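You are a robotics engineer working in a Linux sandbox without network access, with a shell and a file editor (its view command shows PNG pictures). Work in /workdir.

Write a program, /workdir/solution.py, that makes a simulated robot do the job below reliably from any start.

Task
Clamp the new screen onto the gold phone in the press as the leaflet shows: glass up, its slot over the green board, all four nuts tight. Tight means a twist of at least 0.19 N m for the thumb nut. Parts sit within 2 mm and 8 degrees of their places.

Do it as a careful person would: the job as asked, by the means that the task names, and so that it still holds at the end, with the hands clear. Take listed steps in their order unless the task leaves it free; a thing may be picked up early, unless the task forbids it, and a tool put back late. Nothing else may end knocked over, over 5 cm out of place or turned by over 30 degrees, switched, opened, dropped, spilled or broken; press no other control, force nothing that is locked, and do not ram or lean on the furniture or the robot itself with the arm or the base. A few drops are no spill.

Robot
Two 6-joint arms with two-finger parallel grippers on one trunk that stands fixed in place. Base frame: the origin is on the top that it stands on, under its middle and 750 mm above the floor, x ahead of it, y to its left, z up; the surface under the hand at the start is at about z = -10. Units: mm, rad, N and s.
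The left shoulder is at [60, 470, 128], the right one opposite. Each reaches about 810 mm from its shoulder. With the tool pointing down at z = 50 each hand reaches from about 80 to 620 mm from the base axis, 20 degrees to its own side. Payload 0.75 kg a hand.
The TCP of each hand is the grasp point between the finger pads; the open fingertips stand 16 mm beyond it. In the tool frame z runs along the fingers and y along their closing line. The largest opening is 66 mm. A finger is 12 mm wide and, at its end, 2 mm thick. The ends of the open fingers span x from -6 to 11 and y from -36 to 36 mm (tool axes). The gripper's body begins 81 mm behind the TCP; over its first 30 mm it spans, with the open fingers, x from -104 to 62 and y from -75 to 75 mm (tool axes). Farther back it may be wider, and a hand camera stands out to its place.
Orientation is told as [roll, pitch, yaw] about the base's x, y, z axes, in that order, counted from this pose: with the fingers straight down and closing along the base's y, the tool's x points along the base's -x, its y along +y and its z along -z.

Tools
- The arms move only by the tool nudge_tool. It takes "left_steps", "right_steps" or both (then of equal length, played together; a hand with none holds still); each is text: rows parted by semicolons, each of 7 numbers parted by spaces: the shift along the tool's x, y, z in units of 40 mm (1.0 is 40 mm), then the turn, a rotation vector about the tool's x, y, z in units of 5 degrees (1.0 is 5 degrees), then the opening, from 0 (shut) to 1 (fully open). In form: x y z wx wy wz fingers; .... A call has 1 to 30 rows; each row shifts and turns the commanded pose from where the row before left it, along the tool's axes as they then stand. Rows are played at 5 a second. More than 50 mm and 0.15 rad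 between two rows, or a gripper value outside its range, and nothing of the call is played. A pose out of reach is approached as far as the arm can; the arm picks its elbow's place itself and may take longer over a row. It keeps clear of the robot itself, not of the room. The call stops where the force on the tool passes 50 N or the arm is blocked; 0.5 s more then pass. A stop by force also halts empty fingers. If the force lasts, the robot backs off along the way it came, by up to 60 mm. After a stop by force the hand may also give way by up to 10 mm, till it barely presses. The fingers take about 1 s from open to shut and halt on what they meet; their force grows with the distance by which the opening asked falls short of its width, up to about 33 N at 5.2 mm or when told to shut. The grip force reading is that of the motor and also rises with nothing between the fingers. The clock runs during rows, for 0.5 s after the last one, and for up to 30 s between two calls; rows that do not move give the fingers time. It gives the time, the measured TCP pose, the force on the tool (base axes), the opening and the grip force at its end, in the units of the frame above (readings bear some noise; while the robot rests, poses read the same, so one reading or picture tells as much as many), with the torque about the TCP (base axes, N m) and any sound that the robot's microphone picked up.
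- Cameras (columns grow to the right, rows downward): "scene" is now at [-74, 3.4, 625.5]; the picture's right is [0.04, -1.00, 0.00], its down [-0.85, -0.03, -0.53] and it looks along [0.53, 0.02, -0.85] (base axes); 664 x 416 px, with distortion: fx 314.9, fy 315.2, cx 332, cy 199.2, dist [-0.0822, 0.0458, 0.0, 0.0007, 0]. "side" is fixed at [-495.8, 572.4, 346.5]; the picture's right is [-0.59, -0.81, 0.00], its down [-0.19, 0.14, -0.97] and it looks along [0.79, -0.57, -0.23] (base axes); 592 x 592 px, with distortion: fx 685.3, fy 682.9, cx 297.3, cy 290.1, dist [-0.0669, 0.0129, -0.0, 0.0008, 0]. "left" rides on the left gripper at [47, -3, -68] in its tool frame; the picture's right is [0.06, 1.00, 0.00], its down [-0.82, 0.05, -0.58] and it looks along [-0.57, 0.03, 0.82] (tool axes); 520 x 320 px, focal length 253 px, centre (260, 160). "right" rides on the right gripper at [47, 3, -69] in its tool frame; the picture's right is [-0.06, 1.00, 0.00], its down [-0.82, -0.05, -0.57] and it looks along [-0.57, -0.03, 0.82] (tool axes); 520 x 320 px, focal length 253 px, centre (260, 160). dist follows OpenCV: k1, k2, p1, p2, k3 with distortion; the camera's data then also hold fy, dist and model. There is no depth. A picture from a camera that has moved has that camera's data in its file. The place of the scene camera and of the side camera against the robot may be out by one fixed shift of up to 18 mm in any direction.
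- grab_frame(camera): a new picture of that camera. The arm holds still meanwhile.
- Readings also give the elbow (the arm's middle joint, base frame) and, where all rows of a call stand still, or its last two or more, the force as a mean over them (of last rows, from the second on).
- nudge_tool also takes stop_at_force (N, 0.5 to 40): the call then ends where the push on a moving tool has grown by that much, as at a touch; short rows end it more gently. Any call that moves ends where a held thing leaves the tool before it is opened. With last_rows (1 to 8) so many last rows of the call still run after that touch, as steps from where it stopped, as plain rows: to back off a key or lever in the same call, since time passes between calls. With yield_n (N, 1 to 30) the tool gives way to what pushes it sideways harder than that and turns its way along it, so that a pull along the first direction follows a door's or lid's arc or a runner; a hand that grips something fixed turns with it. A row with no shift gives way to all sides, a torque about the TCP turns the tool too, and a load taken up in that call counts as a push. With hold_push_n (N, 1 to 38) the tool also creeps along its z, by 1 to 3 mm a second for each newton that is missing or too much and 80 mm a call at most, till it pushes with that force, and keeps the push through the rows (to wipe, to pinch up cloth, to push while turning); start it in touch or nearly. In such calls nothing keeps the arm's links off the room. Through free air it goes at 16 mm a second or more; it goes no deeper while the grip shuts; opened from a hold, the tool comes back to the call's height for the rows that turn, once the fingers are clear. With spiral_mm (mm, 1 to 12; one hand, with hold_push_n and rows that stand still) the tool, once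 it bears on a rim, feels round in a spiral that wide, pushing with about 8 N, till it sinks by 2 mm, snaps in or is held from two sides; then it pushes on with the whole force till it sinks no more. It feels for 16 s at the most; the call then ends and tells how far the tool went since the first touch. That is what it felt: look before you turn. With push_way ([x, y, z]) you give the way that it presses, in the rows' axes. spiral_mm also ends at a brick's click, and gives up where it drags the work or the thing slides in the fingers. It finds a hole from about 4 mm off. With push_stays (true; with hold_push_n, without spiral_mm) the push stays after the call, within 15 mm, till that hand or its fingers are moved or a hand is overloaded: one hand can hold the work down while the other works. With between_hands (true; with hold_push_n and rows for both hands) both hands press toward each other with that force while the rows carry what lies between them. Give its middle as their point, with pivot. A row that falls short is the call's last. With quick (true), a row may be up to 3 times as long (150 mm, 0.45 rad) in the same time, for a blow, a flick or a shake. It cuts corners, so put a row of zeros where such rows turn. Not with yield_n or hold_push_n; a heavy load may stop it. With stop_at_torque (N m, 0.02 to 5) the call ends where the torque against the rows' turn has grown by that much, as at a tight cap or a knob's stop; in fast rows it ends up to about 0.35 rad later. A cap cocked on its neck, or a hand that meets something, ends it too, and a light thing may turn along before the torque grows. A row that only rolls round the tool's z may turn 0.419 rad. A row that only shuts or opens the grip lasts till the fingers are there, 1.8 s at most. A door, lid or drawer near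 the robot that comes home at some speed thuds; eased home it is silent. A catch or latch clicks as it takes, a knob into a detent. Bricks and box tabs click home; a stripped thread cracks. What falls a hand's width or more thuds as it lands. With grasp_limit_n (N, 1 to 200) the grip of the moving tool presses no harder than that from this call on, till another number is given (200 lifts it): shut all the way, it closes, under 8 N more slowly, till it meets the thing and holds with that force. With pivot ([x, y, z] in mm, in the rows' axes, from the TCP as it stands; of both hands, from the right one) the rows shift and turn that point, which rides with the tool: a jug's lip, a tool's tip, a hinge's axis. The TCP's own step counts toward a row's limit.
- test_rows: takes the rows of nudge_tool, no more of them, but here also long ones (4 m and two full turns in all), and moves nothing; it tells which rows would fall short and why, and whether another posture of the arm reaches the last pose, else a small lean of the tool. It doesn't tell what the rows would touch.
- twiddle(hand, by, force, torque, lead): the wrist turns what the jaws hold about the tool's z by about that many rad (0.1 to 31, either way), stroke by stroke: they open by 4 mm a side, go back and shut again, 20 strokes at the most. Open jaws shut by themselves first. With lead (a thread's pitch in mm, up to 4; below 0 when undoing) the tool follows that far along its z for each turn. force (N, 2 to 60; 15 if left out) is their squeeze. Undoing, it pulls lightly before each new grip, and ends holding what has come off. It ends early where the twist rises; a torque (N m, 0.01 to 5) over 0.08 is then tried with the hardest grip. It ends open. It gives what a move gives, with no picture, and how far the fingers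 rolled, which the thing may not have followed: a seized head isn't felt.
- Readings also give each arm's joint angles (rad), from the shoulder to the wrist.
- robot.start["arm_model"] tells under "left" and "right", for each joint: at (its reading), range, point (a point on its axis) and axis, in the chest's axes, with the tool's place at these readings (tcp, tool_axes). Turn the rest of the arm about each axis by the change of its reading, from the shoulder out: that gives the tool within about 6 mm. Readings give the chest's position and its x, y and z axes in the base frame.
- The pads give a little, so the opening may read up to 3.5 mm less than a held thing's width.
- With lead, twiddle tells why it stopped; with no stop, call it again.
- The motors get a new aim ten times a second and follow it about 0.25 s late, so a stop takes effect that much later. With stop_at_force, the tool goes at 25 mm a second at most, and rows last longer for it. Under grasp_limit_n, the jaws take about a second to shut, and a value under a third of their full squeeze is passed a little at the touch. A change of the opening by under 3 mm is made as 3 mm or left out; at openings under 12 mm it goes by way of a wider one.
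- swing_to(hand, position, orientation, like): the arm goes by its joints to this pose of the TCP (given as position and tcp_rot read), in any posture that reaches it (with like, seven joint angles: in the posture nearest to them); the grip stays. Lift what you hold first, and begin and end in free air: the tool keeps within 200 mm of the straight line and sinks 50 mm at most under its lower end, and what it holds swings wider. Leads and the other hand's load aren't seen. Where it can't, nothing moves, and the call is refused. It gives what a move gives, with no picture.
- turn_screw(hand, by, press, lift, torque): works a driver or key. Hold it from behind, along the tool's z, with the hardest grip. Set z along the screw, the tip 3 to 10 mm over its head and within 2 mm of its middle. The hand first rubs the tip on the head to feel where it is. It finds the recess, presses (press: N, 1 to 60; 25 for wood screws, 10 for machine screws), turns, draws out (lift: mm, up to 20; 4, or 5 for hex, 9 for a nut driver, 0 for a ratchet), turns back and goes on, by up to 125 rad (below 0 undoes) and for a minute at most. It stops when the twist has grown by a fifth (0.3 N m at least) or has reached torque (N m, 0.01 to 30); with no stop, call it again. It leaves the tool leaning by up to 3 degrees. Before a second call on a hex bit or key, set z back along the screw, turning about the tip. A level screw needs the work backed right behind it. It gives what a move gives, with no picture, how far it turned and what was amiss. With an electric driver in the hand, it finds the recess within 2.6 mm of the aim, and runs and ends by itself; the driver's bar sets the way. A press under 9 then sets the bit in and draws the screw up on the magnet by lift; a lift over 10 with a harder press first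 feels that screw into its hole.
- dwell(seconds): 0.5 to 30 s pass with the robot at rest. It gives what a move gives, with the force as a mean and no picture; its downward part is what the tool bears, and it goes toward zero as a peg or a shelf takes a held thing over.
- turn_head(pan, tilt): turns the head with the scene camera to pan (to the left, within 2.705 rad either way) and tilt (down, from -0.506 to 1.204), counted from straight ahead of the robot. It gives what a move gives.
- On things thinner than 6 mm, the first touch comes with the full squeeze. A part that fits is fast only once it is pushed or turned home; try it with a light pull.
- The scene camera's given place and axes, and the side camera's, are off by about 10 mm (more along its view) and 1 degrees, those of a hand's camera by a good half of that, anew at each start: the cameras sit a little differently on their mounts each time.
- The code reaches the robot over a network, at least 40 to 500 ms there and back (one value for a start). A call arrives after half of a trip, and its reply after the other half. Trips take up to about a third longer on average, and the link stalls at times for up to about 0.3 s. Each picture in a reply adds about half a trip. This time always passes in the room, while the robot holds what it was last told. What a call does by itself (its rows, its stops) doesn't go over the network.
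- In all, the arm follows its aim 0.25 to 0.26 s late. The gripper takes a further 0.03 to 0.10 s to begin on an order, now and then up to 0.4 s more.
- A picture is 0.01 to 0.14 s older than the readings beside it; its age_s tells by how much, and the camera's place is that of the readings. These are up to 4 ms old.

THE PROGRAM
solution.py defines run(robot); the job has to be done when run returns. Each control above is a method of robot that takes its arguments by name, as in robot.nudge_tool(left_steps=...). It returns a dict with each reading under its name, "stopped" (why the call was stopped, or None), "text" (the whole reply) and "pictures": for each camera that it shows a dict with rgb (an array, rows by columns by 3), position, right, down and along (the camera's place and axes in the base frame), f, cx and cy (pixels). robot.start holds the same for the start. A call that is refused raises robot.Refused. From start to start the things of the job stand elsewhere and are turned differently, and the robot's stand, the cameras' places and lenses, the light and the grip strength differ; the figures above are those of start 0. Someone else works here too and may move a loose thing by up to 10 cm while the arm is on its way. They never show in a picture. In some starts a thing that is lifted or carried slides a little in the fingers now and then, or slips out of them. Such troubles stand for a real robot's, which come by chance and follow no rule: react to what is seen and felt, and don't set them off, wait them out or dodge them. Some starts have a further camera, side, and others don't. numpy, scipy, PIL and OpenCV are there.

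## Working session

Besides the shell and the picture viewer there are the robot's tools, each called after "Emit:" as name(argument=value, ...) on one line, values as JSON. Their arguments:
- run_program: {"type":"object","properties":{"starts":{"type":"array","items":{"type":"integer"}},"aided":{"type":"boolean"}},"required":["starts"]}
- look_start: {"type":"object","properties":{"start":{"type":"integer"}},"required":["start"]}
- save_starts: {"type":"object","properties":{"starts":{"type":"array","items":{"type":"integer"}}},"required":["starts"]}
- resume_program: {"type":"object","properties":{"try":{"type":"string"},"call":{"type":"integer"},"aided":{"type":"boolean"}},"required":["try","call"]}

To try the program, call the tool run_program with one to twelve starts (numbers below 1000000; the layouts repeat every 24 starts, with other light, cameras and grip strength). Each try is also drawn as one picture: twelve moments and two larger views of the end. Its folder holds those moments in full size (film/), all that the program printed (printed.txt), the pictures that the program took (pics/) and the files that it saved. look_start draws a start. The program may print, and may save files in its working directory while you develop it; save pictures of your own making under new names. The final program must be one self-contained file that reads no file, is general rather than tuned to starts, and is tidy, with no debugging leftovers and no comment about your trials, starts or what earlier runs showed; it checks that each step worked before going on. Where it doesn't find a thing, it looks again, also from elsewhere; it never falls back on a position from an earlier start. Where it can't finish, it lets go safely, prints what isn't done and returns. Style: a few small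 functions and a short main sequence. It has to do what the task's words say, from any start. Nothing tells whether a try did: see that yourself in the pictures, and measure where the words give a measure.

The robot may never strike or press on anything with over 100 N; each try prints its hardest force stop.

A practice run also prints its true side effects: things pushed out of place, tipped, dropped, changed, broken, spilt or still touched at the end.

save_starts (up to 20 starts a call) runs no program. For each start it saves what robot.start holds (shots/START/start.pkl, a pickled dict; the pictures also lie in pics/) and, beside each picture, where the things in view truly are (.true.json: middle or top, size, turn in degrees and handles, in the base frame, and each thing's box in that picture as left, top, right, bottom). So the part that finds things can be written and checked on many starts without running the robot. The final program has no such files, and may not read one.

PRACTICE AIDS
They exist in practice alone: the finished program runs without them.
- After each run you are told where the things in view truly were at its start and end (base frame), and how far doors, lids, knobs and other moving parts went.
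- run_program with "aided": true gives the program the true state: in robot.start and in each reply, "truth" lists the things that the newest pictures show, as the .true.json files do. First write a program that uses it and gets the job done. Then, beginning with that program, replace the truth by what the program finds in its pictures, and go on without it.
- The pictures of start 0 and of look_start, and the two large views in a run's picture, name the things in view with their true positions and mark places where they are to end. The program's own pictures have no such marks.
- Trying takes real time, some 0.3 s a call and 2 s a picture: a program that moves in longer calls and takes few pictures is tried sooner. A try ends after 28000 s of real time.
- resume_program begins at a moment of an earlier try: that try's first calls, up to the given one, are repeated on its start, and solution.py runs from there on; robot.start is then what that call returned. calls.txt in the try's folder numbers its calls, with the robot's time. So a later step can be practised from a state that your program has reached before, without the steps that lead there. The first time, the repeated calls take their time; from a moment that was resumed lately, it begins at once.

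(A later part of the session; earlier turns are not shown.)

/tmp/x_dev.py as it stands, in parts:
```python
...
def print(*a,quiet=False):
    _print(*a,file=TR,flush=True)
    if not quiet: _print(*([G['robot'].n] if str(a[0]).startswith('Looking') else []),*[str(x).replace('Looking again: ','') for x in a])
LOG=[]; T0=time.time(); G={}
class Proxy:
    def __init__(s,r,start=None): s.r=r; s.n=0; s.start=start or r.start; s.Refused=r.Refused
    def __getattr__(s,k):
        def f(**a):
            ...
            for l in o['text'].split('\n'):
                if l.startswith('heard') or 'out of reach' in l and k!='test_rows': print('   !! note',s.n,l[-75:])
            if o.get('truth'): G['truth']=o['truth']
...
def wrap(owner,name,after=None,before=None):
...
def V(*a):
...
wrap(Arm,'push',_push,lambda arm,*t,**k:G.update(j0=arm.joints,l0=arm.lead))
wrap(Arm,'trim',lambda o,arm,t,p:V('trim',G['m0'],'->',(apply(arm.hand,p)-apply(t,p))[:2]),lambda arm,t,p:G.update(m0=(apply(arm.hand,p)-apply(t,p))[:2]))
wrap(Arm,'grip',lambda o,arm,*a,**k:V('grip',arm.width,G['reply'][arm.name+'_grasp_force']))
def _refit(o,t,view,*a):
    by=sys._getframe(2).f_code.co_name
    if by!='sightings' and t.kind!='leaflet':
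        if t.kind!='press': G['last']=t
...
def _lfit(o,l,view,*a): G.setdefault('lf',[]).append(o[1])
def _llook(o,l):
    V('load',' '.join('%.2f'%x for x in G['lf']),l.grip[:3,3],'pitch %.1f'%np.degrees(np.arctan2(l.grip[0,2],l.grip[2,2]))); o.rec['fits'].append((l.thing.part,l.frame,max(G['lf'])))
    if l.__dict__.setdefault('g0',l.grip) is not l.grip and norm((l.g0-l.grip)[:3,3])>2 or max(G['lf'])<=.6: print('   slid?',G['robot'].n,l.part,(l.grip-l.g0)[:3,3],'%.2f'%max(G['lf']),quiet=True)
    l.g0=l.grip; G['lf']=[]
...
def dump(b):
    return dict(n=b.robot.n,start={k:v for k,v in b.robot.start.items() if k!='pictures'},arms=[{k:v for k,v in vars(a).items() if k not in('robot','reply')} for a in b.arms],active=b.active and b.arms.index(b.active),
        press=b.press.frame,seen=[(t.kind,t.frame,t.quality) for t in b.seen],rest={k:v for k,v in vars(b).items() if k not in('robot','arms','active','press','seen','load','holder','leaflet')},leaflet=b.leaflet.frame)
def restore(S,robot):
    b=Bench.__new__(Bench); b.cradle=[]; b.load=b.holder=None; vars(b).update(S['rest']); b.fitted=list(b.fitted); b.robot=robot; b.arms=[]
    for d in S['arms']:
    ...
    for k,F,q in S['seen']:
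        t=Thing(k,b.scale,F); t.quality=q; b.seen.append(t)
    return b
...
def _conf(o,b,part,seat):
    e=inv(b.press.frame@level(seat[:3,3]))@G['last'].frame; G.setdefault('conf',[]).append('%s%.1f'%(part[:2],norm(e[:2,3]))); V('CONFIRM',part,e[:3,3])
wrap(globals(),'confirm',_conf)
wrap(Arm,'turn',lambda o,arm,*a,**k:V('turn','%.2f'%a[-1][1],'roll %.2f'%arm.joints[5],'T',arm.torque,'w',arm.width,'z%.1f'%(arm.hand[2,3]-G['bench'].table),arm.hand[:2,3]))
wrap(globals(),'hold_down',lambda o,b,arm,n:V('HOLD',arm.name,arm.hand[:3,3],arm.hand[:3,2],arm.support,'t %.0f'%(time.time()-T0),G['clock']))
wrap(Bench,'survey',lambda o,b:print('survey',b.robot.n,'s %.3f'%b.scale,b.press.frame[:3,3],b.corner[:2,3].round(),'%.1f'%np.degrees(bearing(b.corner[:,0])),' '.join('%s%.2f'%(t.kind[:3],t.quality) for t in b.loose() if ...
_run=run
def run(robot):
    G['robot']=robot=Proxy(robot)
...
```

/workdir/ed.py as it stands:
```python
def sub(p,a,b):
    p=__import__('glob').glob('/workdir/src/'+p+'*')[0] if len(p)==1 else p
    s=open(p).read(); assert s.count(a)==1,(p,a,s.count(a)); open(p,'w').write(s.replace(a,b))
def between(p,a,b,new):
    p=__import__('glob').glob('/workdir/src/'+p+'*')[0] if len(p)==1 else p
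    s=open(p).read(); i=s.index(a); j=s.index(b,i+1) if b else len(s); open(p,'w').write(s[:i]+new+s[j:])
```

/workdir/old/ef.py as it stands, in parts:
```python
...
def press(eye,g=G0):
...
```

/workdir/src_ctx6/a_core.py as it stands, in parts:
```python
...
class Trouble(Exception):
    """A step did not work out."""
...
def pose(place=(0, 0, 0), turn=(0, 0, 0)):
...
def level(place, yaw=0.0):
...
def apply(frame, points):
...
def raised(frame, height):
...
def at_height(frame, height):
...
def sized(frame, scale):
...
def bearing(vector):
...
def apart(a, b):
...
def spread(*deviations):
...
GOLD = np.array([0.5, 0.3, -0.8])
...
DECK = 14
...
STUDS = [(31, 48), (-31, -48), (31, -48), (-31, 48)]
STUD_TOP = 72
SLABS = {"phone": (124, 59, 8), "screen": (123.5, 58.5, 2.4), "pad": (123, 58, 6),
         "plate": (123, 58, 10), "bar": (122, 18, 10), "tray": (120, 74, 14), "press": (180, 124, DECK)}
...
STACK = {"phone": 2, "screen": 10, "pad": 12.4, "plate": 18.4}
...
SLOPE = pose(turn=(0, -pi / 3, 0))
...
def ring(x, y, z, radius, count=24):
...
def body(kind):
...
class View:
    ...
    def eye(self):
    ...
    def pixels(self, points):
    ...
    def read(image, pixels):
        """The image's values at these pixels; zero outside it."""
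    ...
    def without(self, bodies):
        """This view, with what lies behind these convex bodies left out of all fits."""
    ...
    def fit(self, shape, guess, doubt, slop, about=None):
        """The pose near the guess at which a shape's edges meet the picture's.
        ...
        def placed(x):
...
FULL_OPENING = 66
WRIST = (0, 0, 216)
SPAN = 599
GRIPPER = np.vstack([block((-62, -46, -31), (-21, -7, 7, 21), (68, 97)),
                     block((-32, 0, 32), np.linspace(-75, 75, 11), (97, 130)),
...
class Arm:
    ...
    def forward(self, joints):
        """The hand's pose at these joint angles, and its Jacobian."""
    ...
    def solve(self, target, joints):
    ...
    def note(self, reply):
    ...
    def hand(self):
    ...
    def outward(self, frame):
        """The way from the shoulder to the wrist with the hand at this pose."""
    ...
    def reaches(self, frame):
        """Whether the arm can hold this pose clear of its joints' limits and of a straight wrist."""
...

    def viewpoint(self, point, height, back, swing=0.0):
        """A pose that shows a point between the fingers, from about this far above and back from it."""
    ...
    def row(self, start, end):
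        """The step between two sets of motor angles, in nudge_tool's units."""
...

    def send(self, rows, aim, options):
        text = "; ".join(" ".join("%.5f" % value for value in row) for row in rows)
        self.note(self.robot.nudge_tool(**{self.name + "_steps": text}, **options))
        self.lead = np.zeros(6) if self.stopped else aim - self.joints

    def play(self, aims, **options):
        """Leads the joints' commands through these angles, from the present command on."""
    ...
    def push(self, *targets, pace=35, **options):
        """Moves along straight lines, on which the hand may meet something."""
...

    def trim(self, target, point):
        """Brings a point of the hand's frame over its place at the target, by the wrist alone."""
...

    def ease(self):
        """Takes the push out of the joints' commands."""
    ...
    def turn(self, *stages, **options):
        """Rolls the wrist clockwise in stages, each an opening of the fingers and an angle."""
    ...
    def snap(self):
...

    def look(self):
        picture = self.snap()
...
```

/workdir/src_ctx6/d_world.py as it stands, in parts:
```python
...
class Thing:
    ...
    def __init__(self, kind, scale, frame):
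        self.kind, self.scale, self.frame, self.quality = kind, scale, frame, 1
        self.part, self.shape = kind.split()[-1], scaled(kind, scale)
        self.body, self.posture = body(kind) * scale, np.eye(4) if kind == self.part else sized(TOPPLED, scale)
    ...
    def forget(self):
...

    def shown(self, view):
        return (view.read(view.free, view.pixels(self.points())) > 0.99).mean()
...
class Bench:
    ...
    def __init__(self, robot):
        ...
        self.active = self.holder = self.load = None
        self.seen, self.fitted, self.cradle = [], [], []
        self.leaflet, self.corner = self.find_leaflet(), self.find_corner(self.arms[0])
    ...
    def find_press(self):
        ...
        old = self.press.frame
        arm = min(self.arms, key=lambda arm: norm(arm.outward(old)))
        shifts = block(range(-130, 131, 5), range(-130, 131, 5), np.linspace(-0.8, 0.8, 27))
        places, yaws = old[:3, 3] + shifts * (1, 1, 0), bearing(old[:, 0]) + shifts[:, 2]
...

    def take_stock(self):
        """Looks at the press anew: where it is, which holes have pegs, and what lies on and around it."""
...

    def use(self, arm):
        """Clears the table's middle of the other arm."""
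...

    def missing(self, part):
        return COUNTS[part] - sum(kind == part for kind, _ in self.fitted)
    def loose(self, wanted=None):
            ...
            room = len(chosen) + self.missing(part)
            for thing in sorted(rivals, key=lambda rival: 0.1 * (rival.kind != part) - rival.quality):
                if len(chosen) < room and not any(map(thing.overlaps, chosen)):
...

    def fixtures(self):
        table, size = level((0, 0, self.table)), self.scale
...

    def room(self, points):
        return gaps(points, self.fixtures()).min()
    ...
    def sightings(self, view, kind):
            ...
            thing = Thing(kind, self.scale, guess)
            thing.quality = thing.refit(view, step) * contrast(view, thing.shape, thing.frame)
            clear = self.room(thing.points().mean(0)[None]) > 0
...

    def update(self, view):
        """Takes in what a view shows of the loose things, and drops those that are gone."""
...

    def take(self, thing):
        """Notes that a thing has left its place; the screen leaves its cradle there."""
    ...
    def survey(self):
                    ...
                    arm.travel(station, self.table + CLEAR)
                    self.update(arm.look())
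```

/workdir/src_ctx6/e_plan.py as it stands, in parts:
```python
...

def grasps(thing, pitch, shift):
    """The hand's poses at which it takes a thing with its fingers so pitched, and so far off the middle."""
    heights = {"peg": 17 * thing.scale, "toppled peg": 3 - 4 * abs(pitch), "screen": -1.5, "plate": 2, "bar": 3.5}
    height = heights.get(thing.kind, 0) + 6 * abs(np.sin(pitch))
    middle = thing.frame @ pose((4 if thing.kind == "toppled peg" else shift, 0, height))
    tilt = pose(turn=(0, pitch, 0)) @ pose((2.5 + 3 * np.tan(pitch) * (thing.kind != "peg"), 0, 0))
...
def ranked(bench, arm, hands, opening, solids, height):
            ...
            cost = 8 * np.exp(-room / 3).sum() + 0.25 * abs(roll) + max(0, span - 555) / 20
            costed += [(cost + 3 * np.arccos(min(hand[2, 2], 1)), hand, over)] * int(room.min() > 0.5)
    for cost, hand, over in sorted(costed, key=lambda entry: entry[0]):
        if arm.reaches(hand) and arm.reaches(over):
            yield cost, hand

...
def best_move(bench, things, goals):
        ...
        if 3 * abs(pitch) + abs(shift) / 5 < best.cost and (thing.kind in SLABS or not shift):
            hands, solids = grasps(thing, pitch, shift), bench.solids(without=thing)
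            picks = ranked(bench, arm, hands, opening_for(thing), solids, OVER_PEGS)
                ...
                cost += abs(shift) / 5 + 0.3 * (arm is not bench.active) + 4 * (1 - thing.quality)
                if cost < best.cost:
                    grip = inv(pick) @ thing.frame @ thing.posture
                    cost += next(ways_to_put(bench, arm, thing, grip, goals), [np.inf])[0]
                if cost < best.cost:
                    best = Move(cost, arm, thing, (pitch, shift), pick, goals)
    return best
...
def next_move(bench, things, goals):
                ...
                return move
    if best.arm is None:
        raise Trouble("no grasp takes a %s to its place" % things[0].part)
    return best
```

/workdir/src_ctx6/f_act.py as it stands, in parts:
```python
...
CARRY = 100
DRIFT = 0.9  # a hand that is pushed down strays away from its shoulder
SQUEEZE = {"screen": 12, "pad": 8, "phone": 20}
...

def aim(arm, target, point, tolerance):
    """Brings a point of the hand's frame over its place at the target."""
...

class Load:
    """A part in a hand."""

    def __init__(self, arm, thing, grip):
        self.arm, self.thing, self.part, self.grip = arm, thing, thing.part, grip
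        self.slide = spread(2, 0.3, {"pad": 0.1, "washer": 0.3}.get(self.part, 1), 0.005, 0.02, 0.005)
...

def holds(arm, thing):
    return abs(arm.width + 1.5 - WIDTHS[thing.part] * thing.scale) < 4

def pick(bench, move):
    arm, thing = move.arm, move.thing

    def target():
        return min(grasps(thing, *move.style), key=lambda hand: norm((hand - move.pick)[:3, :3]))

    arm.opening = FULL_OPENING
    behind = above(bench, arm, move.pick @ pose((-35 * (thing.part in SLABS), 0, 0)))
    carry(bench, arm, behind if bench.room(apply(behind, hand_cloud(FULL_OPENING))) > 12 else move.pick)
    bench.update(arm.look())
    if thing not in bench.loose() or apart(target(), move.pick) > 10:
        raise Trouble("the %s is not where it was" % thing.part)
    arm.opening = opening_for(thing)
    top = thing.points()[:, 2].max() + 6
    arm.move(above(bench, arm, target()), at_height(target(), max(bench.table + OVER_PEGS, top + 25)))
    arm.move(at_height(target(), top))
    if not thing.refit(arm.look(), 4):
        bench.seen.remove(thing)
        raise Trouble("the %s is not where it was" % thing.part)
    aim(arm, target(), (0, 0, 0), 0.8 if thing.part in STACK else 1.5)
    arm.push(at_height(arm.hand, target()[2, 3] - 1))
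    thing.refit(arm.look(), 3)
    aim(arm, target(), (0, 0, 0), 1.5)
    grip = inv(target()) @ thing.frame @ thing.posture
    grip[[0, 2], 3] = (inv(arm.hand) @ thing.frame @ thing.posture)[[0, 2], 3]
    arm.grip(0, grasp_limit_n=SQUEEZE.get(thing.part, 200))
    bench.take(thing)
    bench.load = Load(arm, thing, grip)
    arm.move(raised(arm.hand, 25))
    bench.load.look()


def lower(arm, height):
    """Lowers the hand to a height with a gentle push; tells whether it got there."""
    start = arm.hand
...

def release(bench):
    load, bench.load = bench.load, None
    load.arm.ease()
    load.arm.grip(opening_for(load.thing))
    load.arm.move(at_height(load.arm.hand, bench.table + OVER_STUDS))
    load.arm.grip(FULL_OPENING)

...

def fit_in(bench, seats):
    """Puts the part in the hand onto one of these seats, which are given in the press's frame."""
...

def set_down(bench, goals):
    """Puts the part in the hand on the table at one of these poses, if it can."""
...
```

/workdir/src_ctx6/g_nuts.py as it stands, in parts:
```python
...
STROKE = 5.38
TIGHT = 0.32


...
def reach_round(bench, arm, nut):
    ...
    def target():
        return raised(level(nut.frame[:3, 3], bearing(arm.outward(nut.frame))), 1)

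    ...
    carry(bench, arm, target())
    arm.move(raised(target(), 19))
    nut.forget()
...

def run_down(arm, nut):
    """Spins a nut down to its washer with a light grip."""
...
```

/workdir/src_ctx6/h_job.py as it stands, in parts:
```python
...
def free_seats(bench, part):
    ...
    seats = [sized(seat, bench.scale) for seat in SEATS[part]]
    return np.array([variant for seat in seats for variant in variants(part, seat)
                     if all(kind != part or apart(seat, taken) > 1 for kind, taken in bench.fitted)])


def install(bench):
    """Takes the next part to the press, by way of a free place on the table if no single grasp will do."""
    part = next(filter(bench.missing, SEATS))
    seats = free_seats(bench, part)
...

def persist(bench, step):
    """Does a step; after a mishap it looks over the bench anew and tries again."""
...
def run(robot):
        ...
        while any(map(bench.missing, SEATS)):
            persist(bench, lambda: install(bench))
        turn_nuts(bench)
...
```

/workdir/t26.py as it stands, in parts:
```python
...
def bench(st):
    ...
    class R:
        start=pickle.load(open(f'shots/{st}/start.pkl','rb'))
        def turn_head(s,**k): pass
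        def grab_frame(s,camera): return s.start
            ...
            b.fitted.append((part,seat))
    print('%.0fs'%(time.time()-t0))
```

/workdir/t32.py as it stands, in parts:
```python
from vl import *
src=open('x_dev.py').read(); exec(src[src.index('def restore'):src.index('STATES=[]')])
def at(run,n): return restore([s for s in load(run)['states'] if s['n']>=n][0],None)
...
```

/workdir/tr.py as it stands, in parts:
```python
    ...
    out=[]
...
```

```bash
cd /workdir && cat > p1.py <<'E'
from ed import *
# ---- arms
between('a','    def trim(self','    def ease(','''    def trim(self, point, shift):
        """Shifts a point of the hand's frame sideways, by the wrist alone."""
        frame, jacobian = self.forward(self.joints + self.offsets)
        lever = frame[:3, :3] @ point
        slopes = (jacobian[:3] + np.cross(jacobian[3:].T, lever).T)[:2, 3:5]
        lead = self.lead
        self.play([self.joints + lead + np.r_[0, 0, 0, np.linalg.solve(slopes, shift), 0]] * 3)
        self.lead = lead
        self.snap()

    def swivel(self, point, angle):
        """Turns the hand clockwise about a point of its frame."""
        aim = self.joints + self.lead
        self.play([self.solve(self.forward(aim)[0] @ level(point, -angle) @ pose(-point), aim)])

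''')
sub('a','''    def viewpoint(self''','''    def allowed(self, *frames):
        """Whether the robot lets the arm go through these poses, near as they are to its body."""
        path = [self.joints + self.lead, *map(self.posture, frames)]
        reply = self.robot.test_rows(**self.steps((*self.row(a, b), 1) for a, b in zip(path, path[1:])))
        return "robot's body" not in reply["text"]

    def sight_line(self, frame):
        """Points on the way from the camera to the fingertips, with the hand at this pose."""
        return apply(frame, np.linspace(self.mount[:3, 3], PADS - (0, 0, 8), 25)[:18])

    def viewpoint(self''')
sub('a','''    def send(self, rows, aim, options):
        text = "; ".join(" ".join("%.5f" % value for value in row) for row in rows)
        self.note(self.robot.nudge_tool(**{self.name + "_steps": text}, **options))
''','''    def steps(self, rows):
        return {self.name + "_steps": "; ".join(" ".join("%.5f" % value for value in row) for row in rows)}

    def send(self, rows, aim, options):
        self.note(self.robot.nudge_tool(**self.steps(rows), **options))
''')
sub('a','''WRIST = (0, 0, 216)
''','''WRIST = (0, 0, 216)
PADS = np.array([-2.5, 0, 0])
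''')
# ---- world
sub('d','''        self.kind, self.scale, self.frame, self.quality = kind, scale, frame, 1
''','''        self.kind, self.scale, self.frame, self.quality, self.surveyed = kind, scale, frame, 1, False
''')
sub('d','''    def shown(self, view):''','''    def rate(self, view, slop):
        """Refits the thing, and tells how well the view bears it out."""
        return self.refit(view, slop) * contrast(view, self.shape, self.frame)

    def shown(self, view):''')
sub('d','self.seen, self.fitted, self.cradle = [], [], []','self.seen, self.fitted, self.cradle, self.doubted = [], [], [], []')
sub('d','''        arm = min(self.arms, key=lambda arm: norm(arm.outward(old)))
''','''        arm = min((arm for arm in self.arms if not (self.load and self.load.arm is arm)),
                  key=lambda arm: norm(arm.outward(old)))
''')
between('d','    def take_stock(','    def use(','''    def pegged(self, view, seat):
        """Whether a hole has its peg. Beside the stack, a peg may show no more than its golden top."""
        top = view.pixels(apply(self.press.frame @ seat, ring(0, 0, 34 * self.scale, 3.5)))
        gold = view.read(view.log, top)[view.read(view.without(self.studs()).free, top) > 0.99] @ GOLD
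        likely = len(gold) < 8 or not self.missing("phone") and np.median(gold) > 0.25
        return self.seated(view, "peg", seat) or self.taken("peg", seat) and likely

    def take_stock(self):
        """Looks at the press anew: where it is, which holes have pegs, and what lies on and around it."""
        view = self.find_press()
        if self.missing("bar") == COUNTS["bar"]:
            holes = [sized(seat, self.scale) for seat in SEATS["peg"]]
            self.fitted = ([("peg", seat) for seat in holes if self.pegged(view, seat)]
                           + [(part, seat) for part, seat in self.fitted if part != "peg"])
        self.update(view)

''')
sub('d','''    def missing(self, part):''','''    def taken(self, part, seat):
        return any(kind == part and apart(seat, other) < 1 for kind, other in self.fitted)

    def missing(self, part):''')
sub('d','key=lambda rival: 0.1 * (rival.kind != part) - rival.quality','key=lambda rival: -rival.quality')
between('d','    def fixtures(','    def room(','''    def studs(self):
        """The studs' upper ends, which stand taller than the pegs."""
        return [apply(self.press.frame, self.scale * np.vstack([ring(x, y, z, 4) for z in (DECK + 27, STUD_TOP)]))
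                for x, y in STUDS]

    def own_body(self):
        """The robot's mast and the feet of its arms."""
        table = level((0, 0, self.table))
        found = [post(table, 0, 0, 64, 15), post(table, 0, 0, 50, 105), post(table, 0, 0, 32, 600)]
        for y in (-470, 470):
            found += [solid(np.eye(4), (-167, y - 110, -30), (167, y + 110, 0)),
                      post(np.eye(4), 60, y, 100, 18), post(np.eye(4), 60, y, 70, 160)]
        return found

    def fixtures(self):
        size = self.scale
        walls = [solid(self.corner, (-900, -300, 0), (0, 20, 700)), solid(self.corner, (-15, 0, 0), (300, 1500, 700))]
        leaflet = solid(self.leaflet.frame @ SLOPE, (0, -222 * size, -150), (330, 222 * size, 3))
        studs = [post(self.press.frame, x * size, y * size, 4.3, STUD_TOP * size) for x, y in STUDS]
        return [leaflet, self.press.solid(), *studs, *walls, *self.own_body(), *self.cradle]

''')
between('d','            thing.quality = thing.refit(view, step)','    def update(','''            quality = thing.rate(view, step)
            clear = self.room(thing.points().mean(0)[None]) > 0
            if quality > (0.7 if kind == "peg" else 0.35) and clear and not any(map(thing.overlaps, taken)):
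                thing.quality = quality - 0.1 * sum(old.kind == kind and thing.overlaps(old) for old in self.doubted)
                yield thing

''')
sub('d','''    def take(self, thing):''','''    def doubt(self, thing):
        """Drops a sighting that led nowhere; others at its place count for less from now on."""
        self.seen = [other for other in self.seen if other is not thing]
        self.doubted.append(thing)

    def take(self, thing):''')
sub('d','''                    self.update(arm.look())
''','''                    self.update(arm.look())
        for thing in self.loose():
            thing.surveyed = True

    def find(self, part):
        """The loose parts of a kind. A poor sighting counts only if the whole table offers no better one."""
        if not self.loose(part) or any(thing.quality < 0.7 and not thing.surveyed for thing in self.loose(part)):
            self.survey()
        if not self.loose(part):
            raise Trouble("no loose %s is in view" % part)
        return self.loose(part)
''')
# ---- plan
sub('e','''    height = heights.get(thing.kind, 0) + 6 * abs(np.sin(pitch))
''','''    height = max(heights.get(thing.kind, 0), bench.table - thing.frame[2, 3] - 0.5) + 6 * abs(np.sin(pitch))
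''')
sub('e','def grasps(thing, pitch, shift)','def grasps(bench, thing, pitch, shift)')
sub('e','grasps(thing, pitch, shift), bench','grasps(bench, thing, pitch, shift), bench')
sub('e','''            costed += [(cost + 3 * np.arccos(min(hand[2, 2], 1)), hand, over)] * int(room.min() > 0.5)
''','''            cost += 3 * np.arccos(min(hand[2, 2], 1)) + 1.5 * (gaps(arm.sight_line(hand), solids).min() < 5)
            costed += [(cost, hand, over)] * int(room.min() > 0.5)
''')
sub('e','''        if arm.reaches(hand) and arm.reaches(over):
''','''        near = gaps(apply(hand, cloud), bench.own_body()).min() < 50
        if arm.reaches(hand) and arm.reaches(over) and (not near or arm.allowed(over, raised(hand, -2))):
''')
sub('e','''                if cost < best.cost:
                    grip = inv(pick) @ thing.frame @ thing.posture
''','''                grip = inv(pick) @ thing.frame @ thing.posture
                cost += 4 * max(0, -grip[0, 2]) * (thing.part == "peg")  # leaning to the camera, it hides its pin
                if cost < best.cost:
''')
sub('e','''    if best.arm is None:
''','''    if best.arm is None:
        bench.doubt(things[-1])
''')
# ---- act
sub('f','DRIFT = 0.9 ','DRIFT = 0.6 ')
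between('f','def aim(','class Load','''def aim(arm, point, place, tolerance):
    """Brings a point of the hand's frame over a place.

    The arm never comes to rest twice at quite the same spot, so each further miss counts for less.
    """
    count = 1
    for _ in range(5):
        miss = (place - apply(arm.hand, point))[:2]
        if norm(miss) < tolerance * count:
            break
        if norm(miss) > 4:
            arm.move(pose((*miss, 0)) @ arm.hand)
        else:
            arm.trim(point, miss / count)
            count += 1


''')
sub('f','''    def __init__(self, arm, thing, grip):
        self.arm, self.thing, self.part, self.grip = arm, thing, thing.part, grip''','''    def __init__(self, bench, arm, thing, grip):
        self.bench, self.arm, self.thing, self.part, self.grip = bench, arm, thing, thing.part, grip''')
between('f','    def look(self):','def holds(','''    def follow(self, view):
        """Follows the part where it has slid or swivelled in the fingers."""
        fits = [self.fit(view, self.doubt, 2 * self.doubt[0, 0] ** 0.5)]
        if fits[0][1] < 0.85:
            fits += [self.fit(view, self.slide, 4), self.fit(view, 9 * self.slide, 12)]
        if fits[0][1] < 0.5 and self.part == "peg":
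            fits += [self.fit(view, spread(2, 0.3, 2, 0.005, 0.15, 0.005), 3, swivel)
                     for swivel in (0.3, -0.3, 0.6, -0.6, 0.9, -0.9)]
        frame, share, doubt = max(fits, key=lambda fit: fit[1] + 0.15 * (fit is fits[0]))
        if share > 0.6:
            self.grip, self.doubt = inv(self.arm.hand) @ frame, doubt + self.slide / 25

    def look(self):
        """Checks on the part, unless a stud hides it; gives the view past it."""
        view = self.arm.look()
        if not holds(self.arm, self.thing):
            raise Trouble("the %s is not in the hand" % self.part)
        if self.bench.room(self.arm.sight_line(self.arm.hand)) > 4:
            self.follow(view)
        return view.without([apply(self.arm.hand, self.points())])


''')
between('f','def pick(','def lower(','''def pick(bench, move):
    arm, thing = move.arm, move.thing

    def target():
        return min(grasps(bench, thing, *move.style), key=lambda hand: norm((hand - move.pick)[:3, :3]))

    arm.opening = FULL_OPENING
    behind = above(bench, arm, move.pick @ pose((-35 * (thing.part in SLABS), 0, 0)))
    carry(bench, arm, behind if bench.room(apply(behind, hand_cloud(FULL_OPENING))) > 12 else move.pick)
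    bench.update(arm.look())
    if thing not in bench.loose() or apart(target(), move.pick) > 10:
        raise Trouble("the %s is not where it was" % thing.part)
    arm.opening = opening_for(thing)
    top = thing.points()[:, 2].max() + 6
    arm.move(above(bench, arm, target()), at_height(target(), max(bench.table + OVER_PEGS, top + 25)))
    arm.move(at_height(target(), top))
    if thing.rate(arm.look(), 4) < 0.4:
        bench.doubt(thing)
        raise Trouble("the %s is not under the hand" % thing.part)
    aim(arm, PADS, apply(target(), PADS), 0.7 if thing.part in STACK else 1.5)
    arm.push(at_height(arm.hand, target()[2, 3] - 1))
    if not lower(arm, target()[2, 3] + 2) or not thing.refit(arm.look(), 3):
        raise Trouble("the fingers do not get round the %s" % thing.part)
    aim(arm, PADS, apply(target(), PADS), 1.5)
    grip = inv(target()) @ thing.frame @ thing.posture
    grip[[0, 2], 3] = (inv(arm.hand) @ thing.frame @ thing.posture)[[0, 2], 3]
    arm.grip(0, grasp_limit_n=SQUEEZE.get(thing.part, 200))
    bench.take(thing)
    bench.load = Load(bench, arm, thing, grip)
    arm.move(raised(arm.hand, 25))
    bench.load.look()


''')
sub('f','''def release(bench):
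    load, bench.load = bench.load, None
    load.arm.ease()
''','''def release(bench):
    """Lets a part settle in a slack grip before the fingers open."""
    load, bench.load = bench.load, None
    load.arm.ease()
    load.arm.grip(0, grasp_limit_n=3)
''')
between('f','def fit_in(','def set_down(','''def approach(bench, target, height):
    """Brings the load to this height over its seat; tells whether the press was seen on the way."""
    load, arm = bench.load, bench.load.arm
    carry(bench, arm, target())
    bench.press.forget()
    seen = bench.see_press(load.look())
    if seen or load.part != "peg":
        arm.move(raised(target(), max(height + 14, bench.table + OVER_STUDS - 5 - target()[2, 3])))
        arm.move(raised(target(), height))
        seen = bench.see_press(load.look()) or seen
    return seen


def fit_in(bench, seats):
    """Puts the part in the hand onto one of these seats, which are given in the press's frame."""
    load, arm, part = bench.load, bench.load.arm, bench.load.part
    planned = next(ways_to_put(bench, arm, load.thing, load.grip, bench.press.frame @ seats), None)
    if planned is None:
        raise Trouble("the %s lies too far off in the hand" % part)
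    seat = min(seats, key=lambda seat: norm(bench.press.frame @ seat @ inv(load.grip) - planned[1]))

    def target():
        return bench.press.frame @ seat @ inv(load.grip)

    depth = (DECK if part == "peg" else DECK + 27 if part in STACK else STUD_TOP) * bench.scale - seat[2, 3]
    if not approach(bench, target, depth + 4):
        bench.find_press()
        if not approach(bench, target, depth + 4) and part == "peg":
            raise Trouble("the press is not where it was")
    for search in (0, 0, 1.2, -1.2, 2.2, -2.2):
        short = apply(level((0, 0, 0), bearing(arm.outward(target()))), (-DRIFT, 0, 0))
        place = (bench.press.frame @ seat)[:3, 3] + short + search * arm.hand[:3, 0]
        aim(arm, load.grip[:3, 3], place, 0.35 if part == "peg" else 0.5)
        for height in np.linspace(depth - 1.2, -0.7 if part == "peg" else 2, int(depth // 15) + 2):
            if not lower(arm, target()[2, 3] + max(0, load.grip[2, 3]) + height):
                break
        if part == "peg":
            load.look()
        off = inv(bench.press.frame @ seat) @ load.frame
        if off[2, 2] < 0.97:
            raise Trouble("the %s has turned in the fingers" % part)
        if off[2, 3] < max(3.5, depth - 9) and norm(off[:2, 3]) < 4:
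            release(bench)
            return confirm(bench, part, seat)
        arm.move(raised(arm.hand, 12))
        arm.move(raised(target(), depth + 4))
        bench.see_press(load.look())
    raise Trouble("the %s does not go in" % part)


''')
# ---- nuts
sub('g','TIGHT = 0.32\n','TIGHT = {1: 0.34, 2: 0.3, 8: 0.23}  # the mean of so many rough readings, in N m, that shows a nut to be tight\n')
sub('g','bearing(arm.outward(nut.frame))), 1)','bearing(arm.outward(nut.frame))), -0.5)')
sub('g','arm.move(raised(target(), 19))','arm.move(raised(target(), 20))')
sub('g','aim(arm, target(), (0, 0, 0), 1.5)','aim(arm, (0, 0, 0), nut.frame[:3, 3], 1.5)')
between('g','def run_down(',None,'''def check_grip(arm, nut):
    if arm.stopped or not holds(arm, nut):
        raise Trouble("the fingers lost a nut")


def run_down(arm, nut):
    """Spins a nut down to its washer with a light grip."""
    for _ in range(6):
        arm.turn(wind_back(arm, nut), (0, min(5 * nut.scale, STROKE)), grasp_limit_n=8)
        check_grip(arm, nut)
        nut.frame = raised(nut.frame, -nut.scale)
        if arm.torque > 0.25:
            break


def regrip(arm, nut):
    """Takes a nut hard in the middle of the pads, the wrist wound back; gives the wrist's friction."""
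    arm.turn(wind_back(arm, nut))
    backward = arm.torque
    arm.turn((arm.opening, 0.1))
    friction = (arm.torque - backward) / 2
    nut.refit(arm.look(), 4)
    aim(arm, PADS, nut.frame[:3, 3], 0.8)
    arm.grip(0, grasp_limit_n=200)
    return friction


def tighten(arm, nut):
    """Turns a nut in ever shorter steps till it is tight; gives the angle that this took."""
    twists, turned = [0] * max(TIGHT), 0
    for _ in range(12):
        friction, step = regrip(arm, nut), 0.2
        held = apply(arm.hand, PADS)
        while arm.side * arm.joints[5] > 0.6 - STROKE / 2 and norm(apply(arm.hand, PADS) - held) < 3:
            arm.swivel(PADS, step)
            check_grip(arm, nut)
            twists.append(arm.torque - friction)
            turned += step
            if any(np.mean(twists[-count:]) > enough for count, enough in TIGHT.items()):
                return turned
            step = np.clip(3 * (TIGHT[2] - twists[-1]), 0.14, 0.8)
    raise Trouble("a nut does not get tight")


def attend(bench, work, nuts):
    """Works on the first of these nuts with one hand, while the other holds the press."""
    near, far = sorted(bench.arms, key=lambda arm: norm(arm.outward(bench.press.frame)))

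    def turner(nut):
        return far if norm(near.outward(nut.frame)) > max(norm(far.outward(nut.frame)), 565) else near

    nut, arm = nuts[0], turner(nuts[0])
    hold_down(bench, far if arm is near else near, [later for later in nuts if turner(later) is arm])
    reach_round(bench, arm, nut)
    turned = work(arm, nut)
    arm.grip(opening_for(nut))
    arm.move(above(bench, arm, arm.hand))
    return turned


def turn_nuts(bench):
    """Brings all nuts down before any is tightened, so that the bars stay level.

    One nut's pull can slacken another, so the rounds go on till none of them turns much.
    """
    nuts = sorted((thing for thing in bench.placed() if thing.kind == "nut"), key=lambda nut: nut.frame[1, 3])
    for work in [run_down] + [tighten] * 4:
        angles = [persist(bench, attend, work, nuts[index:]) for index in range(len(nuts))]
        if work is tighten and max(angles[1:]) < 1:
            break
        nuts.reverse()
    let_up(bench)
''')
# ---- job
sub('h','''    return np.array([variant for seat in seats for variant in variants(part, seat)
                     if all(kind != part or apart(seat, taken) > 1 for kind, taken in bench.fitted)])
''','''    return np.array([variant for seat in seats if not bench.taken(part, seat) for variant in variants(part, seat)])
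''')
between('h','    part = next(filter(bench.missing','        pick(bench','''    if not bench.missing("peg") and bench.missing("bar") == COUNTS["bar"]:
        bench.take_stock()  # the pegs sit loosely, and any touch may have thrown one out
    part = next(filter(bench.missing, SEATS))
    seats = free_seats(bench, part)
    for _ in range(3):
        goals = bench.press.frame @ seats
        move = next_move(bench, bench.find(part), goals)
''')
between('h','def persist(','def run(','''def persist(bench, step, *arguments):
    """Does a step; after a mishap it looks over the bench anew and tries again."""
    for attempt in range(8):
        try:
            if attempt:
                let_go(bench)
                bench.take_stock()
            return step(bench, *arguments)
        except (Trouble, bench.robot.Refused) as trouble:
            print("Setback: %s." % trouble)
    raise Trouble("a step failed again and again")


''')
sub('h','persist(bench, lambda: install(bench))','persist(bench, install)')
# ---- harness
sub('x_dev.py',"startswith('Looking')","startswith('Setback')"); sub('x_dev.py',"'Looking again: '","'Setback: '")
between('x_dev.py',"wrap(Arm,'trim'","wrap(Arm,'grip'","wrap(Arm,'trim',lambda o,arm,p,s:V('trim',s,'moved',(apply(arm.hand,p)-G['m0'])[:2]),lambda arm,p,s:G.update(m0=apply(arm.hand,p)))\n")
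sub('x_dev.py',"if by!='sightings' and","if sys._getframe(3).f_code.co_name!='sightings' and")
sub('x_dev.py',"def _llook(o,l):\n","def _llook(o,l):\n    G['lf']=G.get('lf') or [9]\n")
sub('x_dev.py',"'holder','leaflet')}","'holder','leaflet','doubted')}"); sub('x_dev.py',"b.cradle=[];","b.cradle=[]; b.doubted=[];"); sub('x_dev.py',"t.quality=q;","t.quality=q; t.surveyed=True;")
sub('x_dev.py',"wrap(globals(),'hold_down'","wrap(Arm,'swivel',lambda o,arm,p,a:V('swivel','%.2f'%a,'roll %.2f'%arm.joints[5],'T',arm.torque,'w',arm.width,'z%.1f'%(arm.hand[2,3]-G['bench'].table),apply(arm.hand,p)[:2]))\nwrap(globals(),'tighten',lambda o,*a:(V('TIGHT',o),G.setdefault('conf',[]).append('T%.1f'%o)))\nwrap(globals(),'hold_down'")
sub('x_dev.py',"G.setdefault('conf',[]).append('%s%.1f'%(part[:2],norm(e[:2,3])))","G.setdefault('conf',[]).extend(['%s%.1f'%(part[:2],norm(e[:2,3]))]*int(norm(e[:2,3])>1.2))")
sub('x_dev.py',"or 'out of reach' in l and k!='test_rows': print('   !! note',s.n,l[-75:])","or 'out of reach' in l and k!='test_rows': print('   !! note',s.n,l[-75:],quiet='heard' not in l and 'body' not in l)")
sub('x_dev.py',"_run=run\n","wrap(Bench,'take_stock',lambda o,b:len(b.fitted)!=G['nf'] and print('  PEGS',b.robot.n,G['nf'],'->',len(b.fitted)),lambda b:G.update(nf=len(b.fitted)))\n_run=run\n")
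sub('t26.py',"b.cradle=[]","b.cradle=[];b.doubted=[]"); sub('t26.py',"        def turn_head","        def test_rows(s,**k): R.tests+=1; return dict(text='')\n        tests=0\n        def turn_head"); sub('t26.py',"print('%.0fs'%(time.time()-t0))","print('%.0fs'%(time.time()-t0),b.robot.tests)")
E
python p1.py && ./dev "stop=99" && (python t26.py 0 1 2 3 4 5 6 7 8 9 10 11 > /tmp/a.txt & python t26.py 12 13 14 15 16 17 18 19 20 21 22 23 > /tmp/b.txt; wait; cat /tmp/a.txt /tmp/b.txt)
```

```text
1649 solution.py
0: toppled peg l (0.6, 0) 6 | peg l (0.3, 0) 5 | phone r (0, 0) 9 | 6s 28
1: peg r (-0.3, 0) 4 | pad r (-0.15, 0) 10 | 6s 28
2: peg l (0.45, 0) 7 | phone r (0, 0) 10 | 7s 108
3: peg r (-0.45, 0) 5 | phone l (0, 0) 9 | pad r (0.3, -35) 10 RELAY| 8s 115
4: peg r (-0.45, 0) 4 | 8s 78
5: phone r (0, 0) 9 | 10s 67
6: phone r (0, 0) 10 | 9s 4
7: peg l (-0.45, 0) 6 | 7s 56
8: phone r (0, 0) 10 | 7s 20
9: 12s 131
10: phone r (0, 0) 10 | pad r (-0.3, 0) 9 | 8s 49
11: peg l (-0.15, 0) 6 | peg l (0.6, 0) 9 | 6s 12
12: peg l (0.3, 0) 6 | 6s 60
13: peg l (-0.15, 0) 5 | 5s 31
14: toppled peg l (0.45, 0) 11 | peg l (0.6, 0) 8 | peg l (0.72, 0) 11 | phone r (0, 0) 9 | 7s 26
15: bar r (0.45, 0) 5 | 7s 106
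16: peg l (0.6, 0) 8 | phone r (0, 0) 9 | 8s 61
17: 8s 97
18: phone r (0, 0) 9 | 7s 28
19: phone r (0.3, 0) 3 RELAY| bar r (0.6, 0) 5 | 33s 378
20: phone r (0, 0) 10 | 7s 36
21: peg l (0, 0) 4 | plate r (-0.3, -35) 12 RELAY| 6s 30
22: peg r (-0.3, 0) 5 | 7s 50
23: 6s 77
```

Emit:
run_program(starts=[0,2,3,13,14,15,16,17,19,20,21,23])

```text
start 0: the program ran to its end; ended at 1969 s after 1017 calls; force stops 0; side effects: none; picture: runs/038_start0/film.png
truly, at the start (base frame, mm): press base middle [305.0, 21.0, 25.0], turned -90.0 degrees; brass peg middle [257.0, 131.0, 8.0], turned 27.0 degrees; brass peg middle [331.0, 270.0, -4.0], turned -50.0 degrees; brass peg middle [314.0, 326.0, 8.0], turned 31.0 degrees; brass peg middle [50.0, 199.0, 8.0], turned -168.0 degrees; brass peg middle [516.0, 330.0, 8.0], turned -102.0 degrees; brass peg middle [292.0, -109.0, 8.0], turned 102.0 degrees; gold phone middle [178.0, -165.0, -6.0], turned 21.0 degrees; new screen middle [290.0, -234.0, 3.0], turned 5.0 degrees; blue rubber pad middle [241.0, -406.0, -7.0], turned -68.0 degrees; pressure plate middle [370.0, -291.0, -5.0], turned 6.0 degrees; red clamp bar middle [511.0, -216.0, -5.0], turned 19.0 degrees; red clamp bar middle [392.0, -159.0, -5.0], turned 0.0 degrees; yellow washer middle [310.0, 242.0, -7.0], turned -84.0 degrees; yellow washer middle [412.0, 119.0, -7.0], turned -171.0 degrees; yellow washer middle [161.0, 73.0, -7.0], turned -8.0 degrees
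truly, at the end (base frame, mm): press base middle [313.0, 10.0, 25.0], turned -84.0 degrees; brass peg middle [273.0, 54.0, 11.0], turned 4.0 degrees; brass peg middle [353.0, -33.0, 11.0], turned 109.0 degrees; brass peg middle [305.0, 76.0, 11.0], turned -6.0 degrees; brass peg middle [342.0, 62.0, 11.0], turned -115.0 degrees; brass peg middle [284.0, -41.0, 11.0], turned -39.0 degrees; brass peg middle [320.0, -55.0, 11.0], turned 113.0 degrees; gold phone middle [313.0, 11.0, 10.0], turned 96.0 degrees; new screen middle [313.0, 11.0, 15.0], turned 96.0 degrees; blue rubber pad middle [313.0, 12.0, 19.0], turned 97.0 degrees; pressure plate middle [313.0, 12.0, 27.0], turned 97.0 degrees; red clamp bar middle [310.0, 40.0, 37.0], turned 97.0 degrees; red clamp bar middle [317.0, -20.0, 37.0], turned -84.0 degrees; yellow washer middle [271.0, -25.0, 44.0], turned -90.0 degrees; yellow washer middle [355.0, 45.0, 44.0], turned -157.0 degrees; yellow washer middle [265.0, 34.0, 44.0], turned -46.0 degrees
survey 89 s 0.961 [308.   21.3  -9.7] [ 772. -543.] 4.3 top0.65 top0.54 21
92 the peg is not where it was.
124 the peg is not where it was.
236 the peg is not where it was.
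   !! note 413 2 (row 2: the arm would meet the robot's body; short by 5.0 mm and 0.0 rad)
416 the fingers do not get round the pad.
   !! note 445 2 (row 2: the arm would meet the robot's body; short by 6.0 mm and 0.0 rad)
   !! stopped 904  row 17 (left hand): the held thing left the tool; the commanded pose is now the
904 the fingers lost a nut.
920 a nut is not on its stud.
935 a nut is not on its stud.
950 a nut is not on its stud.
965 a nut is not on its stud.
982 a nut is not on its stud.
997 a nut is not on its stud.
1012 a nut is not on its stud.
Not done, since a step failed again and again. Parts left to fit: none. The nuts are not all tight.
end: fitted 20 call 1017 t 3069 cpu 118 sc1.5 pa1.5 pl2.5 ba1.3 wa1.3 wa1.8 wa1.3

start 2: the program ran to its end; ended at 1505 s after 751 calls; force stops 0; side effects: none; picture: runs/038_start2/film.png
truly, at the start (base frame, mm): press base middle [179.0, 31.0, 33.0], turned -174.0 degrees; brass peg middle [473.0, 37.0, 16.0], turned -177.0 degrees; brass peg middle [62.0, 61.0, 16.0], turned -87.0 degrees; brass peg middle [171.0, 261.0, 16.0], turned 62.0 degrees; brass peg middle [289.0, 133.0, 16.0], turned -94.0 degrees; brass peg middle [458.0, 306.0, 16.0], turned -29.0 degrees; brass peg middle [230.0, 308.0, 16.0], turned -116.0 degrees; gold phone middle [179.0, -127.0, 3.0], turned -179.0 degrees; new screen middle [236.0, -243.0, 11.0], turned 3.0 degrees; blue rubber pad middle [203.0, -380.0, 2.0], turned -55.0 degrees; pressure plate middle [497.0, -313.0, 4.0], turned -105.0 degrees; red clamp bar middle [349.0, -154.0, 4.0], turned -172.0 degrees; red clamp bar middle [468.0, -119.0, 4.0], turned -176.0 degrees; yellow washer middle [72.0, 326.0, 2.0], turned -62.0 degrees;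 yellow washer middle [317.0, 349.0, 2.0], turned 48.0 degrees; yellow washer middle [344.0, 164.0, 2.0], turned 92.0 degrees
truly, at the end (base frame, mm): press base middle [179.0, 33.0, 33.0], turned -175.0 degrees; brass peg middle [223.0, 70.0, 20.0], turned 0.0 degrees; brass peg middle [115.0, 28.0, 20.0], turned 173.0 degrees; brass peg middle [130.0, 63.0, 20.0], turned 95.0 degrees; brass peg middle [242.0, 38.0, 20.0], turned -120.0 degrees; brass peg middle [227.0, 3.0, 20.0], turned 172.0 degrees; brass peg middle [135.0, -4.0, 20.0], turned -79.0 degrees; gold phone middle [178.0, 32.0, 19.0], turned -176.0 degrees; new screen middle [236.0, -242.0, 11.0], turned 1.0 degrees; blue rubber pad middle [203.0, -380.0, 2.0], turned -55.0 degrees; pressure plate middle [497.0, -313.0, 4.0], turned -105.0 degrees; red clamp bar middle [349.0, -154.0, 4.0], turned -172.0 degrees; red clamp bar middle [468.0, -119.0, 4.0], turned -176.0 degrees; yellow washer middle [72.0, 326.0, 2.0], turned -62.0 degrees; yellow washer middle [317.0, 349.0, 2.0], turned 48.0 degrees; yellow washer middle [344.0, 164.0, 2.0], turned 92.0 degrees
survey 89 s 0.930 [173.3  33.2  -2.8] [ 767. -526.] 5.4 peg0.78 21
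   !! stopped 444  row 5 (right hand): the held thing left the tool; the commanded pose is now the
444 the right arm was stopped: stopped in row 5 (right hand): the held thing left the tool; the commanded pose is now the measured one.
survey 496 s 0.930 [173.1  34.7  -3. ] [ 767. -526.] 5.4  13
496 no loose screen is in view.
survey 538 s 0.930 [173.   34.8  -2.9] [ 767. -526.] 5.4  13
538 no loose screen is in view.
survey 580 s 0.930 [173.2  34.9  -3. ] [ 767. -526.] 5.4  13
580 no loose screen is in view.
survey 622 s 0.930 [173.1  34.8  -2.9] [ 767. -526.] 5.4 was0.79 13
622 no loose screen is in view.
survey 664 s 0.930 [173.3  34.7  -3. ] [ 767. -526.] 5.4  13
664 no loose screen is in view.
survey 706 s 0.930 [173.   34.6  -3. ] [ 767. -526.] 5.4  13
706 no loose screen is in view.
survey 748 s 0.930 [173.3  34.7  -3. ] [ 767. -526.] 5.4  13
748 no loose screen is in view.
Not done, since a step failed again and again. Parts left to fit: screen, pad, plate, bar, washer, nut. The nuts are not all tight.
end: fitted 7 call 751 t 1420 cpu 207

start 3: the program ran to its end; ended at 1190 s after 582 calls; force stops 0; side effects: none; picture: runs/038_start3/film.png
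truly, at the start (base frame, mm): press base middle [229.0, 64.0, 30.0], turned 1.0 degrees; brass peg middle [393.0, 203.0, 12.0], turned 178.0 degrees; brass peg middle [238.0, 329.0, 12.0], turned 163.0 degrees; brass peg middle [342.0, 203.0, 12.0], turned -86.0 degrees; brass peg middle [408.0, 243.0, 12.0], turned 33.0 degrees; brass peg middle [449.0, 234.0, 12.0], turned 170.0 degrees; brass peg middle [396.0, -215.0, 12.0], turned -163.0 degrees; gold phone middle [128.0, -81.0, -1.0], turned 50.0 degrees; new screen middle [268.0, -210.0, 7.0], turned 25.0 degrees; blue rubber pad middle [161.0, -328.0, -2.0], turned -170.0 degrees; pressure plate middle [448.0, -315.0, 0.0], turned 41.0 degrees; red clamp bar middle [304.0, -66.0, 0.0], turned -92.0 degrees; red clamp bar middle [452.0, -101.0, 0.0], turned -3.0 degrees; yellow washer middle [408.0, 342.0, -2.0], turned 131.0 degrees; yellow washer middle [229.0, 373.0, -2.0], turned -78.0 degrees; yellow washer middle [306.0, 290.0, -2.0], turned 50.0 degrees
truly, at the end (base frame, mm): press base middle [229.0, 64.0, 30.0], turned 1.0 degrees; brass peg middle [163.0, 63.0, 16.0], turned 134.0 degrees; brass peg middle [238.0, 329.0, 12.0], turned 163.0 degrees; brass peg middle [278.0, 30.0, 16.0], turned 139.0 degrees; brass peg middle [296.0, 65.0, 16.0], turned 3.0 degrees; brass peg middle [181.0, 29.0, 16.0], turned 169.0 degrees; brass peg middle [180.0, 98.0, 16.0], turned -165.0 degrees; gold phone middle [128.0, -81.0, -1.0], turned 50.0 degrees; new screen middle [268.0, -210.0, 7.0], turned 25.0 degrees; blue rubber pad middle [161.0, -328.0, -2.0], turned -170.0 degrees; pressure plate middle [448.0, -315.0, 0.0], turned 41.0 degrees; red clamp bar middle [304.0, -66.0, 0.0], turned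 -92.0 degrees; red clamp bar middle [452.0, -101.0, 0.0], turned -3.0 degrees; yellow washer middle [408.0, 342.0, -2.0], turned 131.0 degrees; yellow washer middle [229.0, 373.0, -2.0], turned -78.0 degrees; yellow washer middle [306.0, 290.0, -2.0], turned 50.0 degrees
survey 89 s 0.972 [224.5  65.4  -5.8] [ 698. -630.] -4.2 pad0.79 20
survey 299 s 0.972 [223.4  65.6  -6.3] [ 698. -630.] -4.2  15
299 no loose peg is in view.
survey 339 s 0.972 [224.6  66.3  -5.8] [ 698. -630.] -4.2  15
339 no loose peg is in view.
survey 379 s 0.972 [224.6  66.1  -6.1] [ 698. -630.] -4.2  15
379 no loose peg is in view.
survey 419 s 0.972 [224.5  66.1  -6. ] [ 698. -630.] -4.2  15
419 no loose peg is in view.
survey 459 s 0.972 [224.4  66.2  -6.1] [ 698. -630.] -4.2  15
459 no loose peg is in view.
survey 499 s 0.972 [224.3  66.1  -5.8] [ 698. -630.] -4.2  15
499 no loose peg is in view.
survey 539 s 0.972 [224.6  66.1  -6. ] [ 698. -630.] -4.2  15
539 no loose peg is in view.
survey 579 s 0.972 [224.5  66.1  -5.9] [ 698. -630.] -4.2  15
579 no loose peg is in view.
Not done, since a step failed again and again. Parts left to fit: peg, phone, screen, pad, plate, bar, washer, nut. The nuts are not all tight.
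end: fitted 5 call 582 t 1303 cpu 266

start 13: the program ran to its end; ended at 1853 s after 956 calls; force stops 0; side effects: none; picture: runs/038_start13/film.png
truly, at the start (base frame, mm): press base middle [297.0, -30.0, 33.0], turned -92.0 degrees; brass peg middle [211.0, 77.0, 15.0], turned -105.0 degrees; brass peg middle [422.0, 324.0, 15.0], turned -66.0 degrees; brass peg middle [455.0, -28.0, 15.0], turned -97.0 degrees; brass peg middle [410.0, 128.0, 15.0], turned -130.0 degrees; brass peg middle [196.0, -120.0, 15.0], turned -161.0 degrees; brass peg middle [498.0, 135.0, 15.0], turned -144.0 degrees; gold phone middle [347.0, -202.0, 1.0], turned 87.0 degrees; new screen middle [206.0, -288.0, 8.0], turned 0.0 degrees; blue rubber pad middle [254.0, -427.0, -1.0], turned 18.0 degrees; pressure plate middle [449.0, -346.0, 2.0], turned 22.0 degrees; red clamp bar middle [139.0, 31.0, 2.0], turned -143.0 degrees; red clamp bar middle [468.0, -168.0, 2.0], turned -159.0 degrees; yellow washer middle [432.0, 175.0, -1.0], turned -49.0 degrees; yellow washer middle [349.0, 107.0, -1.0], turned 101.0 degrees; yellow washer middle [383.0, -73.0, -1.0], turned 106.0 degrees
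truly, at the end (base frame, mm): press base middle [297.0, -30.0, 33.0], turned -91.0 degrees; brass peg middle [335.0, 20.0, 19.0], turned -97.0 degrees; brass peg middle [261.0, 21.0, 19.0], turned -169.0 degrees; brass peg middle [333.0, -82.0, 19.0], turned -102.0 degrees; brass peg middle [299.0, 40.0, 19.0], turned -126.0 degrees; brass peg middle [296.0, -100.0, 19.0], turned -175.0 degrees; brass peg middle [260.0, -80.0, 19.0], turned -167.0 degrees; gold phone middle [297.0, -30.0, 18.0], turned 89.0 degrees; new screen middle [297.0, -29.0, 23.0], turned -92.0 degrees; blue rubber pad middle [298.0, -31.0, 27.0], turned 88.0 degrees; pressure plate middle [296.0, -31.0, 35.0], turned 89.0 degrees; red clamp bar middle [298.0, 1.0, 46.0], turned -91.0 degrees; red clamp bar middle [297.0, -62.0, 46.0], turned 88.0 degrees; yellow washer middle [249.0, 2.0, 54.0], turned -69.0 degrees; yellow washer middle [248.0, -61.0, 54.0], turned 71.0 degrees; yellow washer middle [345.0, -64.0, 54.0], turned -11.0 degrees
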